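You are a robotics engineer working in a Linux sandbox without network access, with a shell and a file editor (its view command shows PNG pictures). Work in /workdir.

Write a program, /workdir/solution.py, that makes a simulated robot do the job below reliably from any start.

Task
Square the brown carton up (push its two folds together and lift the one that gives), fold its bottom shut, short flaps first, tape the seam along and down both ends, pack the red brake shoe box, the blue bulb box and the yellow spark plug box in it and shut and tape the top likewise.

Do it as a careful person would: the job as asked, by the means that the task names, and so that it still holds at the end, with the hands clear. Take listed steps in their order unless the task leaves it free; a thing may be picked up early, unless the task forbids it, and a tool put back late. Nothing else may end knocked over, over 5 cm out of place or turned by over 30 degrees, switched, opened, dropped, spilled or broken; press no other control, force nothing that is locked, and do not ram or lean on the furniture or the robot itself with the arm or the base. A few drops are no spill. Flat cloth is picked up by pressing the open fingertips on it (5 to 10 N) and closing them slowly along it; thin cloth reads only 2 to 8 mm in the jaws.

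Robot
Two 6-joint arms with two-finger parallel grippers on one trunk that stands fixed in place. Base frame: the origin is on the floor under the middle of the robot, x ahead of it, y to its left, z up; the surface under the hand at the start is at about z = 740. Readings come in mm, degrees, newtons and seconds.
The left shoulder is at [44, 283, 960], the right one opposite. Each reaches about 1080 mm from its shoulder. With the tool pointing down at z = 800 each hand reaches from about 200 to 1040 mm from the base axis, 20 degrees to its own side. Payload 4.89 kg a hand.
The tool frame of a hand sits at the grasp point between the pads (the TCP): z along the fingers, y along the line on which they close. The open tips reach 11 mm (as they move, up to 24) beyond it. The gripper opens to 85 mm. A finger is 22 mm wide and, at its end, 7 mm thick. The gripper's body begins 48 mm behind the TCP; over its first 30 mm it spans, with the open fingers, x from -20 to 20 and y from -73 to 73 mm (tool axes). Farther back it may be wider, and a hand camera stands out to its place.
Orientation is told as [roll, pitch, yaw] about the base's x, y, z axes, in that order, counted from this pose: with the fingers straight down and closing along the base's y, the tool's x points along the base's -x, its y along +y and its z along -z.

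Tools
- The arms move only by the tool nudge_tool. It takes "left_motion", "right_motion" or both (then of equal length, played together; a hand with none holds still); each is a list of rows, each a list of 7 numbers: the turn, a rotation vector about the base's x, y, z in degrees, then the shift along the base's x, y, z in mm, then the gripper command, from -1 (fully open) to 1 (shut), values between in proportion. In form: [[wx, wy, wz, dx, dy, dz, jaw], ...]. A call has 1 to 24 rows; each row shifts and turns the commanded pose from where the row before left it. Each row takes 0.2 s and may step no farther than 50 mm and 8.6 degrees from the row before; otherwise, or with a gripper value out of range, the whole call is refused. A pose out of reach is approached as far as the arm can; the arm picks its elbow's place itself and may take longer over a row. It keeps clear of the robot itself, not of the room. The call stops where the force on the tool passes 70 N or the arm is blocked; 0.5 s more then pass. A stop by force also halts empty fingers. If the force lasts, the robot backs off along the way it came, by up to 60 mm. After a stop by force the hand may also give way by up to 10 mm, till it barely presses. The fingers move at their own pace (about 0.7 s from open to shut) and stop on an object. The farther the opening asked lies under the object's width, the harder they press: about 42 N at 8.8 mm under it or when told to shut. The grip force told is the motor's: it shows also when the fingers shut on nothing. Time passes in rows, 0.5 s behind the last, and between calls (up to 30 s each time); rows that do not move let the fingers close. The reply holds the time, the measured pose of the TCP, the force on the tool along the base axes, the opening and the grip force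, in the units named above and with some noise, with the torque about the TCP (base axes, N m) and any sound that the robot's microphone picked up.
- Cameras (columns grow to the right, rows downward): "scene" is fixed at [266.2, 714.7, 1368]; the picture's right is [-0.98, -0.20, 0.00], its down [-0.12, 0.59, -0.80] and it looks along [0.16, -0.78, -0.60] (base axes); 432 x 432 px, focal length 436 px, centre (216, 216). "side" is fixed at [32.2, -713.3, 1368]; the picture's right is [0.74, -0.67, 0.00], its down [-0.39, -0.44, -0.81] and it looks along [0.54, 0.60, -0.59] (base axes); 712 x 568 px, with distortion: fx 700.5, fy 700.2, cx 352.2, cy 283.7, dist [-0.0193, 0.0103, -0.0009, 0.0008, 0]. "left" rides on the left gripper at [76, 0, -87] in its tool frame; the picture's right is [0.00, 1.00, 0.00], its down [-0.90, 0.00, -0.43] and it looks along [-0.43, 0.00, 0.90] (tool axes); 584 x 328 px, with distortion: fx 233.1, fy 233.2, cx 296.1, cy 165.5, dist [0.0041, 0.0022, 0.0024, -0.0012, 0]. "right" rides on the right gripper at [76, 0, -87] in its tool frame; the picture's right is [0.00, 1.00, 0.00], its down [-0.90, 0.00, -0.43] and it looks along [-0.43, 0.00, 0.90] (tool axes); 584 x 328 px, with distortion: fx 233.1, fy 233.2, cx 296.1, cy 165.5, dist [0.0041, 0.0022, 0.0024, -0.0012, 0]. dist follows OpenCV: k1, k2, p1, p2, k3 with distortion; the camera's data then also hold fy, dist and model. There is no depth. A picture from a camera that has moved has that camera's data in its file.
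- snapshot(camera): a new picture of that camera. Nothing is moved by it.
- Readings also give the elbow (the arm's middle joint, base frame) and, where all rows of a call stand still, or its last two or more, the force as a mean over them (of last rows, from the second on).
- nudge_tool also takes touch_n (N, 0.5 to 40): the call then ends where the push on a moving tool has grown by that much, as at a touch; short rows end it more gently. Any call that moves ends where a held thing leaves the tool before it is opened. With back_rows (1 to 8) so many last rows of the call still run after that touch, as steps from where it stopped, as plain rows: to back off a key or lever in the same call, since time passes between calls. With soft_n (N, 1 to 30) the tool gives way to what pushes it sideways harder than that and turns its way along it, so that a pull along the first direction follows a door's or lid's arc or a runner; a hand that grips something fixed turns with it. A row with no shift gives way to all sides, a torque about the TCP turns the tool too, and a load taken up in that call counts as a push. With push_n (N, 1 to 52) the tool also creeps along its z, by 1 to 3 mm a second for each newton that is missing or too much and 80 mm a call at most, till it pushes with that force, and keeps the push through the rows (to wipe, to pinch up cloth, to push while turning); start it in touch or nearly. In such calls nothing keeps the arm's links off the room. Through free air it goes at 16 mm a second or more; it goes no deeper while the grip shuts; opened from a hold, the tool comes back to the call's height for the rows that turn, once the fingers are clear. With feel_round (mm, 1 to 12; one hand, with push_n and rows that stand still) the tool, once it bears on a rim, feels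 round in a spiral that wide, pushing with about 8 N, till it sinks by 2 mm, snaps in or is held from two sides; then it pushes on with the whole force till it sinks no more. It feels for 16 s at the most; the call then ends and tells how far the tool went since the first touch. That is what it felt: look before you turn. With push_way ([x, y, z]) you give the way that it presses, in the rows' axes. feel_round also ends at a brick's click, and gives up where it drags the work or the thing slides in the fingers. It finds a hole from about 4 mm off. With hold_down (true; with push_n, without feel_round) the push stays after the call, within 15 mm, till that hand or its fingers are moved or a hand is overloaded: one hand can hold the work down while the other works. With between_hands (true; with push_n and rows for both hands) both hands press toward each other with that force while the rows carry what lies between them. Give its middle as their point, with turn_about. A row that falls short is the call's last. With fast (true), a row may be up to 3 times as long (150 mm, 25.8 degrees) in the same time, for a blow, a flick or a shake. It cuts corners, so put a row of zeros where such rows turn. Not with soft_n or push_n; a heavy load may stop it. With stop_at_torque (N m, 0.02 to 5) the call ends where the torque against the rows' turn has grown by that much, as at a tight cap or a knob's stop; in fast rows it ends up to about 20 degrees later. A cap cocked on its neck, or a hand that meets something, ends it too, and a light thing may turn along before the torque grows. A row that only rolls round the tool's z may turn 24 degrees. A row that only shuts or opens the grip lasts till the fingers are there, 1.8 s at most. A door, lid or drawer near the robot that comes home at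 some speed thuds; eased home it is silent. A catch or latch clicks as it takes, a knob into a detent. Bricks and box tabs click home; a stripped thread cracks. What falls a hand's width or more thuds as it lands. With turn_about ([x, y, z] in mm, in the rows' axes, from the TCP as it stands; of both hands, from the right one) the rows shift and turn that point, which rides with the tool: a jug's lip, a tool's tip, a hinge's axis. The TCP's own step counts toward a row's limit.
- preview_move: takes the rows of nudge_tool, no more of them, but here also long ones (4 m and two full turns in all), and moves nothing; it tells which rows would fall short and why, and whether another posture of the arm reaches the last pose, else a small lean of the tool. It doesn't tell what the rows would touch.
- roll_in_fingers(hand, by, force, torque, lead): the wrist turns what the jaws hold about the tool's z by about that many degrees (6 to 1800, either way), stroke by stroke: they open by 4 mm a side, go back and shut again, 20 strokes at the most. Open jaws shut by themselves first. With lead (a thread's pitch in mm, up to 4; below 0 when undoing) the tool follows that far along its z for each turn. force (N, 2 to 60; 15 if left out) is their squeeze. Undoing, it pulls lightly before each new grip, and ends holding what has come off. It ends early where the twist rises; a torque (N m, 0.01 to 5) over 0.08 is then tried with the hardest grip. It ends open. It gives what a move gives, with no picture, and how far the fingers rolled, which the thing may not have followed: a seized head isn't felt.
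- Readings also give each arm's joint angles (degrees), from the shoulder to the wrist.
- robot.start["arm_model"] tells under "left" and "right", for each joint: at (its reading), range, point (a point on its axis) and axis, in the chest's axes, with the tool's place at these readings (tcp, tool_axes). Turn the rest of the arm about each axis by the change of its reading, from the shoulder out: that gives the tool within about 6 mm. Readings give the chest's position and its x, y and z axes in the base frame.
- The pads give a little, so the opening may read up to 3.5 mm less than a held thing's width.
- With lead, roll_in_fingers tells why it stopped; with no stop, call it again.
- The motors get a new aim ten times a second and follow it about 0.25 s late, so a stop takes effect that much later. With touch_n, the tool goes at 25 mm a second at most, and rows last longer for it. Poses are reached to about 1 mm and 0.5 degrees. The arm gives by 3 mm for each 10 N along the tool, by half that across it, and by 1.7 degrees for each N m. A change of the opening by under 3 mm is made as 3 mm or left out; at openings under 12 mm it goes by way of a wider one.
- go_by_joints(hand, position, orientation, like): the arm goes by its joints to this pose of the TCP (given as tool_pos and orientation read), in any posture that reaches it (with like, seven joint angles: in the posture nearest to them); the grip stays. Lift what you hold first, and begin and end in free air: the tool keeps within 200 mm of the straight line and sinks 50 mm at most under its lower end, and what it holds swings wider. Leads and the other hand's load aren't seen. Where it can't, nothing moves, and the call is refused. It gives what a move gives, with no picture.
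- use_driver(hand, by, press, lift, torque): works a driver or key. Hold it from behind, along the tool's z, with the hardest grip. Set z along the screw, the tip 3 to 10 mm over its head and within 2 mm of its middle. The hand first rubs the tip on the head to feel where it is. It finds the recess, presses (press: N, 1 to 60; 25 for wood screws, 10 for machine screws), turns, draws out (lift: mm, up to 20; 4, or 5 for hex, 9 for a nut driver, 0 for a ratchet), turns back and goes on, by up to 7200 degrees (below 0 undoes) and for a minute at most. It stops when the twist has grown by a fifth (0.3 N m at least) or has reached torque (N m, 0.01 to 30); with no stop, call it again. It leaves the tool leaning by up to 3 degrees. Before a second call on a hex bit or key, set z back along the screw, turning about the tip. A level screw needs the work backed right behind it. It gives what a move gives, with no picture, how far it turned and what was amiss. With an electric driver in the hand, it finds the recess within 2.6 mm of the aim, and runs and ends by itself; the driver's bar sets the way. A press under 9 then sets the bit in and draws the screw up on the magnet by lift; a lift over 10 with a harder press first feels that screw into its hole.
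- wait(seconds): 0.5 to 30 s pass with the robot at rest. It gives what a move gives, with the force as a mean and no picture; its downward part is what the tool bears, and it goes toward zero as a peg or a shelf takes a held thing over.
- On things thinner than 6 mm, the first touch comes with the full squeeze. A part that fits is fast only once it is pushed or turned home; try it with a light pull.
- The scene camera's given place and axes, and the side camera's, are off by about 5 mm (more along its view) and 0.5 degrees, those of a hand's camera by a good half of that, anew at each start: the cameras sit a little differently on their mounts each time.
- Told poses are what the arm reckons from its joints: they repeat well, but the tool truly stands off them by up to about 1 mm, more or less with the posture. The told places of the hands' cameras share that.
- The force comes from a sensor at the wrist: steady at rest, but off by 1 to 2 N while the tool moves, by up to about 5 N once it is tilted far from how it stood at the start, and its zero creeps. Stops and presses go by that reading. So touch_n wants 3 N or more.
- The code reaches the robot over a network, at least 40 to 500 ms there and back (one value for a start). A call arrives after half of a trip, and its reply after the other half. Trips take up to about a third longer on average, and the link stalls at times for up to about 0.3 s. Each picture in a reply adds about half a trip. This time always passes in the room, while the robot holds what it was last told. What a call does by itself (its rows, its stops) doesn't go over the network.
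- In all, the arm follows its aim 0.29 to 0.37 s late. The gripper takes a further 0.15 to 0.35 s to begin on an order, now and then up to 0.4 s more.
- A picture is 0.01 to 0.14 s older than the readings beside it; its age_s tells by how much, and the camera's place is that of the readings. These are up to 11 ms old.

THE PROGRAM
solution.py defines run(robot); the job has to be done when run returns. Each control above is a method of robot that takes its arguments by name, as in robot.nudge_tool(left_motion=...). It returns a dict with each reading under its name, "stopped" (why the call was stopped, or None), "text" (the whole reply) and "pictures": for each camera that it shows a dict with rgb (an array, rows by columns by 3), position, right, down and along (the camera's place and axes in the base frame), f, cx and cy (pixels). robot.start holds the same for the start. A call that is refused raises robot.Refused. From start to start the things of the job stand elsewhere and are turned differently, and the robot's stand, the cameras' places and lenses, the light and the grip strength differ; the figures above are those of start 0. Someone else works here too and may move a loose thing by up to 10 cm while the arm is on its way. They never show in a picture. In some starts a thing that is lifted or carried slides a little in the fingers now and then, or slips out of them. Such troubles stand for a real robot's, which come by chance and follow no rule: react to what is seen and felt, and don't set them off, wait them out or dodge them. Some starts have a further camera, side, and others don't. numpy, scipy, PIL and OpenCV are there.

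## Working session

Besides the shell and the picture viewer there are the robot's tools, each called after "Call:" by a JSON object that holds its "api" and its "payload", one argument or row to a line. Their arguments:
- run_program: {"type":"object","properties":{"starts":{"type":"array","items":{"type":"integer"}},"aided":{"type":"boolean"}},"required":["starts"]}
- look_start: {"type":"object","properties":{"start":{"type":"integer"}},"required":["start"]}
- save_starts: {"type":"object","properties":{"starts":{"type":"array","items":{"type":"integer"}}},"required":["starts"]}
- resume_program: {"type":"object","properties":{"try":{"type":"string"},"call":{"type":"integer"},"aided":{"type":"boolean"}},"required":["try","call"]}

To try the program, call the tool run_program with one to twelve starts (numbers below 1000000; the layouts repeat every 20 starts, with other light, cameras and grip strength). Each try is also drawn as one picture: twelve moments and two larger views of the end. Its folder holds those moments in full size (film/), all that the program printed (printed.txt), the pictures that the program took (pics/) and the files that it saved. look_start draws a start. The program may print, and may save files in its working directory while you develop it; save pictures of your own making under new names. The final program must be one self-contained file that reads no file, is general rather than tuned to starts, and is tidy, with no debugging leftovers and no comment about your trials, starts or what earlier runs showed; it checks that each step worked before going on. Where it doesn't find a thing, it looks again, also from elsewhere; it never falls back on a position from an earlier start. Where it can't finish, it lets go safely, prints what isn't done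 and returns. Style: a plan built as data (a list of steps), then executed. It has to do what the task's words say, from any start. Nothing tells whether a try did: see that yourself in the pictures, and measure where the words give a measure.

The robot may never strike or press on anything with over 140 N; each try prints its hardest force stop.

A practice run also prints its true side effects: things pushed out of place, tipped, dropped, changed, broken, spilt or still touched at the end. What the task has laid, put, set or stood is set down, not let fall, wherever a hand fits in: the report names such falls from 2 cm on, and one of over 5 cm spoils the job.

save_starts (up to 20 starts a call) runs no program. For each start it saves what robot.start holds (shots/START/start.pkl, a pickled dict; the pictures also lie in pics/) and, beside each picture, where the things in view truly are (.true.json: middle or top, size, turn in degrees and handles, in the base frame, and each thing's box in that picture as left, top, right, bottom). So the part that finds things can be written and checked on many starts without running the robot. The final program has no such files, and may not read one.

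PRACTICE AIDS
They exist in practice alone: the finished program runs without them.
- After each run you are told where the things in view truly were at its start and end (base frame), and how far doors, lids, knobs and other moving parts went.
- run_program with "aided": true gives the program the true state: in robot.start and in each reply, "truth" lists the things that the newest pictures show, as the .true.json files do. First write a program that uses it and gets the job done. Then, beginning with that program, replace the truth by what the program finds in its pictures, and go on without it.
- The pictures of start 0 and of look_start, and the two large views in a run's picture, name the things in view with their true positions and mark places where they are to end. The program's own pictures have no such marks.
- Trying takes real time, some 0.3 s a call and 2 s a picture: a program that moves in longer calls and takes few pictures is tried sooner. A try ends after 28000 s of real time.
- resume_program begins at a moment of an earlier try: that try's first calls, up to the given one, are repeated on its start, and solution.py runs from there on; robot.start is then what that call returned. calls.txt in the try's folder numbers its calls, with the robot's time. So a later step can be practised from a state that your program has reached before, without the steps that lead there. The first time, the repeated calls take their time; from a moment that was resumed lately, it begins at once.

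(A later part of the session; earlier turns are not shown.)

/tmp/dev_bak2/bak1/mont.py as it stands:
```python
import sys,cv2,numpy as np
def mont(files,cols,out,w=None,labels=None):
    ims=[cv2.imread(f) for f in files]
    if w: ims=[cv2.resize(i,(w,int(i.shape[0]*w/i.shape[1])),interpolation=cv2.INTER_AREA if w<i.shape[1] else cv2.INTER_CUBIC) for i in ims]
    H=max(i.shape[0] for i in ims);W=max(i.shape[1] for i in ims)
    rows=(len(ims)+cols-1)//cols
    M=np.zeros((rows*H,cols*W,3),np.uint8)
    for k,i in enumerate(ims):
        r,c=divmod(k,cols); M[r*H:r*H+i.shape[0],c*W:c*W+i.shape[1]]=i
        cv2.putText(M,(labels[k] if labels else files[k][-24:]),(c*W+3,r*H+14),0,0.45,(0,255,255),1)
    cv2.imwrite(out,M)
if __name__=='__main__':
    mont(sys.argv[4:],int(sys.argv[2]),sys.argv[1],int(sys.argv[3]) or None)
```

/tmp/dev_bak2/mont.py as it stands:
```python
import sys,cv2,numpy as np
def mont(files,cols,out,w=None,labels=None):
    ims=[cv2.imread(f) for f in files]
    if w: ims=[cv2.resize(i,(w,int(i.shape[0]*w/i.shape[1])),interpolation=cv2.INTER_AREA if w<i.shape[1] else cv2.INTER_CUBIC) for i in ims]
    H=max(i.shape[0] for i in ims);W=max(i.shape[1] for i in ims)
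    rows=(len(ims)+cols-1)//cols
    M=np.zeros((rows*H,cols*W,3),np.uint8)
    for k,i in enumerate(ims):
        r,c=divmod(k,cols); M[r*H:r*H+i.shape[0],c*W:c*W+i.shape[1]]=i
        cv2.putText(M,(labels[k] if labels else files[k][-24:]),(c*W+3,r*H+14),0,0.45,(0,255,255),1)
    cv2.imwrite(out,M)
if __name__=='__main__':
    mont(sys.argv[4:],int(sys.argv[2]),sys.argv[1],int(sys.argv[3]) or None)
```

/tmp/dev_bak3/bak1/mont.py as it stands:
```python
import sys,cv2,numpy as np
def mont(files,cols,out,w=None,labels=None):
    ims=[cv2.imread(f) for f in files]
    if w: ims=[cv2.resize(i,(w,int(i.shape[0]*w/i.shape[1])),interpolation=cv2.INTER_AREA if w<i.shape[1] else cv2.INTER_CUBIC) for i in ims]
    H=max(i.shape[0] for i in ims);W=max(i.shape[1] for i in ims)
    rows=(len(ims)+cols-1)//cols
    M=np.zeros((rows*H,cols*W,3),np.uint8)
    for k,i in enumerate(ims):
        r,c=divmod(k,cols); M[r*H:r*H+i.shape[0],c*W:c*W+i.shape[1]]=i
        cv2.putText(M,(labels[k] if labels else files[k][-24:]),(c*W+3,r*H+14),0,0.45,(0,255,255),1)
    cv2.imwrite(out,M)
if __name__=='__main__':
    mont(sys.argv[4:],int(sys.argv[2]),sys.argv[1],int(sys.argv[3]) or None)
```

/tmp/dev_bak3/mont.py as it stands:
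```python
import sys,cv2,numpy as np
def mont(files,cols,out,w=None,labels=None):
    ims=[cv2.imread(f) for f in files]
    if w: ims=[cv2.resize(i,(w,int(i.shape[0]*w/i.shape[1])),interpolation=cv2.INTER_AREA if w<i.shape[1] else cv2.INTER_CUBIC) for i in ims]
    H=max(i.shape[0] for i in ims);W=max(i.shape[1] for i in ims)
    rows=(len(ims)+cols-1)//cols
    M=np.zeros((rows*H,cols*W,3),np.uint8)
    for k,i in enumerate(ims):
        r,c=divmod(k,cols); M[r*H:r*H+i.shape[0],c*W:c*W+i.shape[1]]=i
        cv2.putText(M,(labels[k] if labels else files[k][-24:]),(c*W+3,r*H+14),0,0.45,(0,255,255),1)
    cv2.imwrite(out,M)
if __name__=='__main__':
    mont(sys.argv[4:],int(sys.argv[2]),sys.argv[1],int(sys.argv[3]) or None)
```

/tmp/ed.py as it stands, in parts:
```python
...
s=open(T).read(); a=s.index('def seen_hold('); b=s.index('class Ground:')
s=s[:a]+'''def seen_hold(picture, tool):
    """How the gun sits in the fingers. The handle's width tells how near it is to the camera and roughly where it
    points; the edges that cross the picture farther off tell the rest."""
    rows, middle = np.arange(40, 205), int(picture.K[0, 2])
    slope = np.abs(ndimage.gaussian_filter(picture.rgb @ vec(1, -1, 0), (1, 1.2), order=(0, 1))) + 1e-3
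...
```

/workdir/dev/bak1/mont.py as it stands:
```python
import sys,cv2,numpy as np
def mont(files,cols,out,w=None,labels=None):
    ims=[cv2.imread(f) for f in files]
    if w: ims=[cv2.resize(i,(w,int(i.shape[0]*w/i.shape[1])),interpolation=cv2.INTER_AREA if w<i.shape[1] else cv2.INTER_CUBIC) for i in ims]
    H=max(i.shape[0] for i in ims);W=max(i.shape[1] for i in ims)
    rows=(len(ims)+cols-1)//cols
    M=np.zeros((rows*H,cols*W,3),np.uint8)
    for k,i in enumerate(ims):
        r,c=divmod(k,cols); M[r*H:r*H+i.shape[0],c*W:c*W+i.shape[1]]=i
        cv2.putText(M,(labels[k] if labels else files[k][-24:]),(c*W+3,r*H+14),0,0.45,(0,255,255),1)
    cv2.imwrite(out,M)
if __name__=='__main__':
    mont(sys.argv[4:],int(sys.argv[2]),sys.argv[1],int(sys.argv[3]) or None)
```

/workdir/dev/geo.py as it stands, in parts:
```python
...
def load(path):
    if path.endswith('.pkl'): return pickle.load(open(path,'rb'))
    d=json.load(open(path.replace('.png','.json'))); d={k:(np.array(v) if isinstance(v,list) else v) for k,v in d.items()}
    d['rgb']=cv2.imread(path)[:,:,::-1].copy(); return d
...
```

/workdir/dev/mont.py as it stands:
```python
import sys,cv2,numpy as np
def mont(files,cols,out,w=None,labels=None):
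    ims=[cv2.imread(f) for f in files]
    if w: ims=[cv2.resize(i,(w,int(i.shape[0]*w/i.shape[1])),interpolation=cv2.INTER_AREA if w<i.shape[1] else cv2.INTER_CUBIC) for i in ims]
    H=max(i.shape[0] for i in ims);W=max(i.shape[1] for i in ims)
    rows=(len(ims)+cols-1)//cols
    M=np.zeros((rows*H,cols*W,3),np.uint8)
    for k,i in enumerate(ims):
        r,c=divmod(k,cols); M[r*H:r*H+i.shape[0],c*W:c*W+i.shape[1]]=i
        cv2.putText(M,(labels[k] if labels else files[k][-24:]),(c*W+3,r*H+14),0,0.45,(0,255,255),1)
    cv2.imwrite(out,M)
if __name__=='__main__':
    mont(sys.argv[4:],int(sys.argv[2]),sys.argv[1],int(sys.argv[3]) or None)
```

```bash
cd /workdir; cat dev/aid2.py dev/build.sh; sed -n 95,112p runs/055_start30/calls.txt | cut -c1-250; cat runs/055_start30/text.txt | grep -n "" | sed -n 1,3p | cut -c1-300
```

```text
# ---------------------------------------------------------------- practice only
import base64, json, pickle, sys, time, traceback, zlib
def r1(v,n=1): return np.round(v,n).tolist()
class Counting:
    def __init__(s,robot,n): s.r,s.n,s.start,s.Refused=robot,n,robot.start,robot.Refused
    def __getattr__(s,k):
        def call(**a):
            s.n+=1; t0=time.perf_counter(); r=getattr(s.r,k)(**a); WALL[k]=WALL.get(k,0)+time.perf_counter()-t0; return r
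        return call
NAMES={'carton':'brown carton','tape gun':'red tape gun','red box':'red brake shoe box','blue box':'blue bulb box','yellow box':'yellow spark plug box'}
WALL={}; T0=time.perf_counter(); LOG=open('log.txt','w'); TEXT=open('text.txt','w'); BRIEF=[]
class Dev(Job):
    verbose=0; troubles=0; most=3
    def __init__(s,robot,n=0):
        super().__init__(Counting(robot,n)); s.T={}; s.seen=[]; s.note_truth(robot.start); s.keep=True
    def note_truth(s,r):
        L=r.get('truth') or []
        for t in L:
            n=t['name'].replace('brown carton ',''); o=s.T.get(n); s.T[n]=t
        s.seen=[t['name'].replace('brown carton ','') for t in L]
    def snapshot(s,c,name=None):
        r=s.robot.snapshot(camera=c); s.note_truth(r); pic=r['pictures'][c]; name=name or 'c%03d%s'%(s.robot.n,c[0])
        if s.keep:
            cv2.imwrite(name+'.png',pic['rgb'][:,:,::-1])
            json.dump({**{k:(v.tolist() if isinstance(v,np.ndarray) else v) for k,v in pic.items() if k!='rgb'},'truth':r.get('truth'),'hand':c,'tint':r1(s.tints.get(c,0),4),'mount':r1(s.mounts.get(c,0),6),
                   'carton':s.carton.place is not None and [s.carton.place.tolist(),float(s.carton.lean),float(s.carton.roll),s.carton.folds.tolist()],
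                   'read':{k:v for k,v in s.read.items() if k.startswith(('left_','right_'))}},open(name+'.json','w'))
        return {**pic,'hidden':s.in_front(c) if c in HANDS else []}
    def say(s,*a,brief=False):
        line='[%d %.0fs] '%(s.robot.n,s.read['t'])+' '.join(map(str,a)); print(line,file=LOG,flush=True)
        if brief: BRIEF.append(line[:170])
    def state(s,tag,cam=None):
        s.snapshot(cam or ('side' if 'side' in s.robot.start['pictures'] or s.side else 'scene'),tag); c=s.T.get('brown carton',{})
        s.say(tag,c.get('centre'),c.get('yaw'),c.get('tilt'),'' if 'brown carton' in s.seen else 'old',' '.join(''.join(w[0] for w in n.split())+str(round(t['now'])) for n,t in sorted(s.T.items(),key=lambda x:x[0][::-1]) if 'now' in t and n in s.seen))
    side=False
    def attempt(s,step,*a):
        r=super().attempt(step,*a)
        if r:
            s.say('TROUBLE',step.__name__,a,r,brief=True); s.rim=None; s.state('t%d'%s.robot.n); s.troubles+=1
            if s.troubles>=s.most or s.read['t']>1300: raise KeyError('enough')
        return r
    def run(s,paths,*a,**k):
        ok=super().run(paths,*a,**k)
        e={h:r1(apart(s.aim[h],s.pose(h))) for h in paths}
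        if max(max(d[0]/14,d[1]/6) for d in e.values())>1 or s.verbose>2 or (not ok and 'touch_n' not in k):
            s.say('   OFF',e,{h:r1(s.read[h+'_joint angles'],0) for h in paths},s.read['stopped'])
        return ok
    def reach(s,goals,n=7.0):
        try: super().reach(goals,n)
        except Trouble:
            s.say('  reach F',{h:r1(s.force(h)) for h in goals},s.read['stopped']); raise
        if s.verbose and n>10: s.state('p%d'%s.robot.n)
    def squeeze(s,*a):
        f=super().squeeze(*a); s.say('squeeze',r1(f)); return f
    def carry(s,goal,q,t):
        s.say('carry',xy(s.carton.place),s.carton.roll,'->',xy(goal),q,t,'room',r1(carrying_room(s.carton.place,goal[None],s.carton.roll,q,t,s.carton.folds,s.clutter()))); super().carry(goal,q,t)
    def check_hold(s,thing):
        super().check_hold(thing); o=''; tool=s.pose(thing.hand); t=s.T.get(NAMES[thing.name]) if NAMES[thing.name] in s.seen else None
        if thing is s.gun:
            if t:
                P=place(inv(tool),[t['centre'],t['handles'][0]])
                model=lambda p:pose(GUN_HOLD[:3,3]+(p[1],0,p[2]),rot(Y,p[0])@GUN_HOLD[:3,:3])
                o=r1(optimize.least_squares(lambda p:(place(inv(model(p)),[(93.3,17.2,0),(0,0,0)])-P).ravel(),[0,0,0]).x)
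            s.say('gun in hand',r1([turn_between(GUN_HOLD,thing.hold)[1],*(thing.hold-GUN_HOLD)[[0,2],3]]),'g0 %.0f'%(30-apart(thing.grip,GUN_HOLD)[1]),'N',s.read['right_finger_force'],'true',o,'w',s.width('right'))
        else:
            s.snapshot('left'); t=s.T.get(NAMES[thing.name]) if NAMES[thing.name] in s.seen else None
            s.say('box in hand','w',s.width('left'),t and ('true',r1(place(thing.grip@inv(tool),t['centre'])),t['tilt']))
    def roll(s,rim,*a):
        s.rim=rim; log=[]
        for p in super().roll(rim,*a):
            log.append(r1((inv(rim)@s.pose('right')@inv(s.gun.hold)@pose(ROLLER))[:3,3],0)); yield p
        s.say('rolled',log[0],log[-1],s.sounds.count('rip')); s.rim=None
        if s.verbose: s.state('r%d'%s.robot.n)
    rim=None
    def hold_flaps(s,rim,hold,*a):
        super().hold_flaps(rim,hold,*a); T=holding_hand(*hold)[0]; s.say('held',r1((inv(rim)@s.pose('left')-T)[:3,3]))
        if s.verbose: s.state('h%d'%s.robot.n)
    def touch(s,hand,*a):
        r=super().touch(hand,*a); s.say('  touch',hand,r1(r),r1(s.force(hand)),(s.read['stopped'] or '')[:60]); return r
    def note(s,reply):
        super().note(reply)
        print(s.robot.n,reply.get('text','').replace('\n',' | ')[:1500],file=TEXT,flush=True)
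        if s.rim is not None: s.say('    roller',r1((inv(s.rim)@s.pose('right')@inv(s.gun.hold)@pose(ROLLER))[:3,3]),'F',r1(s.force('right')@s.rim[:3,:3]),'M',r1(s.read['right_wrist_torque']@s.rim[:3,:3],2),'w',s.width('right'),'L',r1(s.force('left')@s.rim[:3,:3]),reply.get('heard'))
        elif reply.get('heard') and 'rip' not in str(reply['heard']): s.say('heard',reply['heard'])
    def save(s,k):
        d={a:v for a,v in s.__dict__.items() if a not in('robot','read','random','T','seen','keep','verbose','troubles','most')}
        def plain(v):
            if isinstance(v,(Thing,Block,Ground)): return ('obj',type(v).__name__,id(v),{a:(np.float16(b) if a=='free' else plain(b)) for a,b in v.__dict__.items()})
            if isinstance(v,dict): return {a:plain(b) for a,b in v.items()}
            return v
        open('state%s.txt'%k,'w').write('%d %s'%(s.robot.n,base64.b64encode(zlib.compress(pickle.dumps(plain(d)))).decode()))
    def restore(s,text):
        n,blob=text.split(); s.robot.n=int(n); made={}
        def real(v):
            if isinstance(v,tuple) and len(v)==4 and isinstance(v[0],str) and v[0]=='obj':
                if v[2] not in made:
                    made[v[2]]=o=object.__new__(globals()[v[1]]); o.__dict__.update({a:(np.float64(b) if a=='free' else real(b)) for a,b in v[3].items()})
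                return made[v[2]]
            if isinstance(v,dict): return {a:real(b) for a,b in v.items()}
            return v
        s.__dict__.update(real(pickle.loads(zlib.decompress(base64.b64decode(blob)))))
xy=lambda T:(round(T[0,3]),round(T[1,3]),round(float(yaw_of(T))))
JOB=[None]
_fit=Thing.best_fit
def best_fit(t,pictures,within):
    T,total,q=_fit(t,pictures,within); s=JOB[0]; n=NAMES.get(t.name); o=''
    if T is not None and n in s.T:
        u=s.T[n]; c=place(T,(93.3,17.2,0)) if t is s.gun else T[:3,3]; d=c[:2]-u['centre'][:2]
        if t is s.carton and t.lean==90:
            W=[s.T[w]['centre'] for w in('left wall','right wall') if w in s.seen]
            d=c[:2]-np.mean(W,0)[:2] if len(W)==2 else d*np.nan
        o='err %s %.1f'%(r1(d),wrap(yaw_of(T)-u['yaw'],0,180))
    sh=(t.lean,int(t.roll),np.int32(t.folds).ravel().tolist()) if t is s.carton else t.shape
    s.say('  fit',t.name,str(sh).replace(' ',''),xy(T) if T is not None else None,'q%.2f'%q,'n%d'%total,o); return T,total,q
Thing.best_fit=best_fit
_seen=Carton.tape_seen
def tape_seen(c,*a):
    r=_seen(c,*a); JOB[0].say('tape seen',r1(r,2)); return r
Carton.tape_seen=tape_seen
def begin(robot):
    JOB[0]=job=Dev(robot); job.side='side' in robot.start['pictures']
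    if STATE: job.restore(STATE)
    return job
def steps(job,first,last=None,states=True):
    global print
    real=print; print=lambda *a,**k: real(*a,**k) if k else None
    try:
        for k,entry in list(enumerate(PLAN))[first:last]:
            job.say('==',k,entry[0],'wall %.0f'%(time.perf_counter()-T0),{k:round(v) for k,v in WALL.items()})
            if not job.do(*entry): job.say('GAVE UP at',k,brief=True); break
            if states: job.state('s%d'%k)
            job.save(k+1)
        else: job.say('all done',brief=True)
    except Exception: job.say(traceback.format_exc()); BRIEF.append(traceback.format_exc()[-500:])
    real('\n'.join(BRIEF[:7]+BRIEF[7:][-1:]))
#!/bin/bash
# usage: build.sh final | build.sh [statefile] < body
cd /workdir
cat dev/core.py dev/motion.py dev/sight.py dev/things.py dev/places.py dev/job.py > /tmp/base.py
if [ "$1" = final ]; then cp /tmp/base.py solution.py; else
{ cat /tmp/base.py dev/aid2.py; if [ -n "$1" ]; then echo "STATE='$(cat $1)'"; echo "resume at call $(cut -d' ' -f1 $1)" >&2; else echo "STATE=None"; fi; cat; } > solution.py; fi
python3 -m py_compile solution.py && python3 -m pyflakes solution.py 2>/dev/null | head
95 223.8 s nudge_tool
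96 223.9 s snapshot
97 224.2 s snapshot
98 229.3 s nudge_tool
99 229.4 s snapshot
100 231.0 s nudge_tool
101 233.6 s nudge_tool
102 235.9 s nudge_tool
103 238.5 s nudge_tool
104 241.8 s nudge_tool
105 241.9 s snapshot
106 243.3 s nudge_tool
107 243.4 s snapshot
108 244.6 s wait
109 245.7 s nudge_tool
110 248.5 s nudge_tool
111 250.8 s nudge_tool
112 252.6 s nudge_tool
1:1 t: 2.6 | left_tool_pos: [545.0, 131.4, 1002.4] | left_orientation: [0.0, 0.0, 0.0] | left_wrist_force: [-0.3, 0.2, 0.2] | left_mean force: [-0.18, -0.01, 0.19] | left_wrist_torque: [-0.01, -0.04, 0.01] | left_grip_width: 85.2 | left_finger_force: 0.0 | left_joint angles: [17.0, 10.8, 0.0, 99.1, 
2:2 t: 4.9 | left_tool_pos: [434.4, 130.3, 1167.8] | left_orientation: [0.0, 13.2, 0.0] | left_wrist_force: [0.4, -0.5, 0.4] | left_mean force: [-0.7, -0.43, 0.54] | left_wrist_torque: [0.08, 0.04, -0.03] | left_grip_width: 85.2 | left_finger_force: 0.0 | left_joint angles: [19.0, 1.8, 0.0, 82.3, 71
3:5 t: 9.2 | left_tool_pos: [434.5, 130.3, 1167.8] | left_orientation: [0.0, 13.2, 0.0] | left_wrist_force: [0.3, -0.9, -0.2] | left_mean force: [0.26, -0.77, -0.24] | left_wrist_torque: [0.15, 0.05, -0.04] | left_grip_width: 85.2 | left_finger_force: 0.1 | left_joint angles: [19.0, 1.8, 0.0, 82.3, 
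```

```bash
cd /workdir; grep -E "^(101|102|103|104|106) " runs/055_start30/text.txt | sed 's/left_[a-z_ ]*: [^|]*| //g' | cut -c1-900; ls runs/055_start30 | grep -v "^c"; python3 dev/mont.py /tmp/m.png 2 640 runs/055_start30/c099r.png runs/055_start30/c105r.png runs/055_start30/t106.png runs/055_start30/c135r.png
```

```text
101 t: 233.6 | right_tool_pos: [368.6, -673.2, 773.9] | right_orientation: [0.1, -30.1, 7.6] | right_wrist_force: [-1.2, 1.2, 2.0] | right_wrist_torque: [-0.15, 0.07, -0.08] | right_grip_width: 45.0 | right_finger_force: 0.4 | right_joint angles: [-79.0, 17.6, 0.0, 151.8, 171.1, 60.0, -86.2] | right_elbow: [90.9, -545.1, 1365.0] | right joints allow a turn about the tool's z of: [260.0, -90.0] | chest position: [-0.2, 0.2, 960.1] | chest axes: [[1.0, 0.0, 0.0003], [0.0, 1.0, -0.0002], [-0.0003, 0.0002, 1.0]]
102 t: 235.9 | right_tool_pos: [369.1, -673.7, 774.1] | right_orientation: [0.2, -30.1, 7.5] | right_wrist_force: [0.8, 1.1, 3.6] | right_mean force: [0.36, 0.84, 2.81] | right_wrist_torque: [-0.23, -0.1, -0.23] | right_grip_width: 22.0 | right_finger_force: 20.2 | right_joint angles: [-79.0, 17.5, 0.0, 151.7, 171.0, 59.9, -86.1] | right_elbow: [91.2, -544.1, 1365.0] | right joints allow a turn about the tool's z of: [260.0, -90.0] | chest position: [-0.1, 0.2, 960.1] | chest axes: [[1.0, 0.0, 0.0003], [0.0, 1.0, -0.0002], [-0.0003, 0.0002, 1.0]]
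103 t: 238.5 | right_tool_pos: [371.1, -673.7, 876.7] | right_orientation: [-0.1, 6.2, 7.6] | right_wrist_force: [0.1, 1.1, -3.6] | right_wrist_torque: [-0.29, 0.05, 0.0] | right_grip_width: 22.0 | right_finger_force: 19.6 | right_joint angles: [-55.1, 1.0, 0.0, 131.1, 129.3, 95.6, -62.6] | right_elbow: [70.0, -422.1, 1385.0] | right joints allow a turn about the tool's z of: [230.0, -110.0] | chest position: [-0.1, 0.1, 960.1] | chest axes: [[1.0, 0.0, 0.0002], [0.0, 1.0, -0.0001], [-0.0002, 0.0001, 1.0]]
104 t: 241.8 | right_tool_pos: [372.7, -673.4, 1038.0] | right_orientation: [0.0, 39.9, 7.8] | right_wrist_force: [0.3, 0.8, -0.9] | right_wrist_torque: [-0.16, 0.1, 0.04] | right_grip_width: 23.2 | right_finger_force: 0.1 | right_joint angles: [-41.4, 5.5, 0.0, 101.1, 77.9, 119.0, -41.6] | right_elbow: [94.9, -441.9, 1383.1] | right joints allow a turn about the tool's z of: [210.0, -130.0] | chest position: [-0.2, 0.2, 960.1] | chest axes: [[1.0, 0.0, 0.0003], [0.0, 1.0, -0.0003], [-0.0003, 0.0003, 1.0]] | heard: thud
106 t: 243.3 | right_tool_pos: [379.6, -667.3, 1035.9] | right_orientation: [0.0, 39.3, 7.2] | right_wrist_force: [0.1, 0.7, -0.5] | right_wrist_torque: [-0.14, 0.01, 0.05] | right_grip_width: 0.0 | right_finger_force: 16.8 | right_joint angles: [-40.6, 5.9, 0.0, 100.6, 77.7, 118.0, -40.5] | right_elbow: [97.8, -443.1, 1383.0] | right joints allow a turn about the tool's z of: [210.0, -130.0] | chest position: [-0.1, 0.1, 960.1] | chest axes: [[1.0, -0.0001, 0.0003], [0.0001, 1.0, -0.0002], [-0.0003, 0.0002, 1.0]] | stopped in row 1 (right hand): the held thing left the tool; the commanded pose is now the measured one
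film
film.png
log.txt
pics
printed.txt
s0.json
s0.png
s1.json
s1.png
s2.json
s2.png
s3.json
s3.png
s4.json
s4.png
solution.py
state1.txt
state2.txt
state3.txt
state4.txt
state5.txt
t106.json
t106.png
t135.json
t135.png
t167.json
t167.png
text.txt
```

View /tmp/m.png

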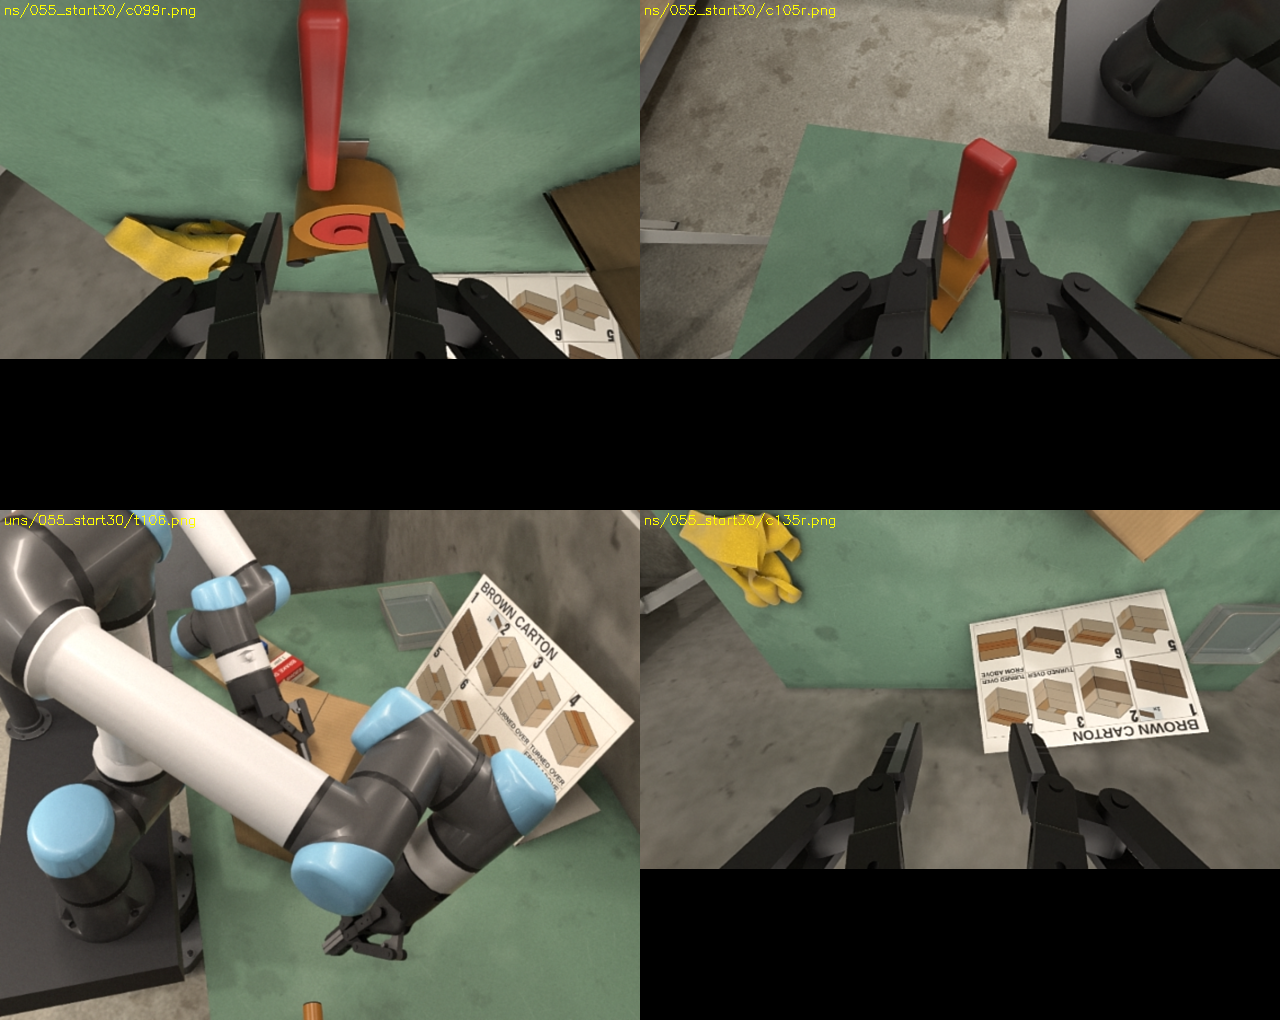

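```bash
cd /workdir; grep -h -B6 -A8 "heard thud" runs/052_start21/log.txt | cut -c1-200 | head -40; echo ------; grep -h -B6 -A8 "heard thud" runs/052_start29/log.txt | cut -c1-200 | head -40; ls runs/055_start30/film runs/052_start21/film; grep -l "thud" runs/*/log.txt
```

```text
[210 448s]   fit carton (90,-180,[90,90,90,90,0,0,0,0]) (471, -242, -124) q0.97 n12550 err [0.7, 1.0] -1.1
[210 448s]   fit carton (90,-180,[90,90,53,53,0,0,0,0]) (469, -241, -122) q0.79 n10862 err [-1.1, 2.5] 0.6
[217 462s] held [0.0, 0.4, -2.2]
[221 467s]   fit carton (90,-180,[90,90,90,90,0,0,0,0]) (473, -243, 56) q0.87 n28263 err [1.7, 0.5] -1.0
[224 474s]   fit tape gun () (339, -580, -2) q0.86 n6326 err [-1.5, 0.2] 0.0
[226 479s]   touch right 0.0 [1.3, -0.3, 1.4] 
[228 486s] heard thud
[228 486s]    OFF {'right': [0.0, 0.0]} {'right': [-32.0, 11.0, 0.0, 95.0, 63.0, 112.0, -21.0]} stopped in row 21 (right hand): the held thing left the tool; the commanded pose is now the measured one
[228 486s] TROUBLE tape (0,) a move was stopped: stopped in row 21 (right hand): the held thing left the tool; the commanded pose is now the measured one
[229 486s] t228 [400.0, -193.0, 876.0] -123.0 90  bw92 lw88 rw88 bbf90 lbf90 rbf90 fbf90 btf2 ltf0 rtf0 ftf0
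[229 486s] Traceback (most recent call last):
  File "solution.py", line 1846, in steps
    if not job.do(*entry): job.say('GAVE UP at',k,brief=True); break
           ~~~~~~^^^^^^^^
  File "solution.py", line 1262, in do
------
runs/052_start21/film:
00_0s.png
01_23s.png
02_63s.png
03_82s.png
04_113s.png
05_146s.png
06_187s.png
07_241s.png
08_287s.png
09_337s.png
10_419s.png
11_486s.png

runs/055_start30/film:
00_0s.png
01_19s.png
02_46s.png
03_70s.png
04_91s.png
05_112s.png
06_133s.png
07_164s.png
08_200s.png
09_248s.png
10_294s.png
11_347s.png
runs/052_start21/log.txt
runs/055_start30/log.txt
```

```bash
cd /workdir; python3 dev/mont.py /tmp/m.png 2 640 runs/055_start30/c126r.png runs/055_start30/c128r.png runs/055_start30/c130r.png runs/055_start30/c133r.png; python3 - <<'E'
import json
for f in ['c099r','c105r','c128r','c130r']:
    d=json.load(open('runs/055_start30/%s.json'%f))
    print(f,[t for t in d['truth'] if 'gun' in t['name']])
E
```

```text
c099r [{'name': 'red tape gun', 'centre': [403.0, -653.0, 769.0], 'size': [307.0, 125.0, 58.0], 'yaw': 7.0, 'tilt': 0, 'foot_top_z': [740.0, 798.0], 'handles': [[313.0, -682.0, 769.0]]}]
c105r [{'name': 'red tape gun', 'centre': [316.0, -688.0, 799.0], 'size': [307.0, 125.0, 58.0], 'yaw': -1.0, 'tilt': 79, 'foot_top_z': [699.0, 899.0], 'handles': [[221.0, -689.0, 794.0]]}]
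c128r []
c130r []
```

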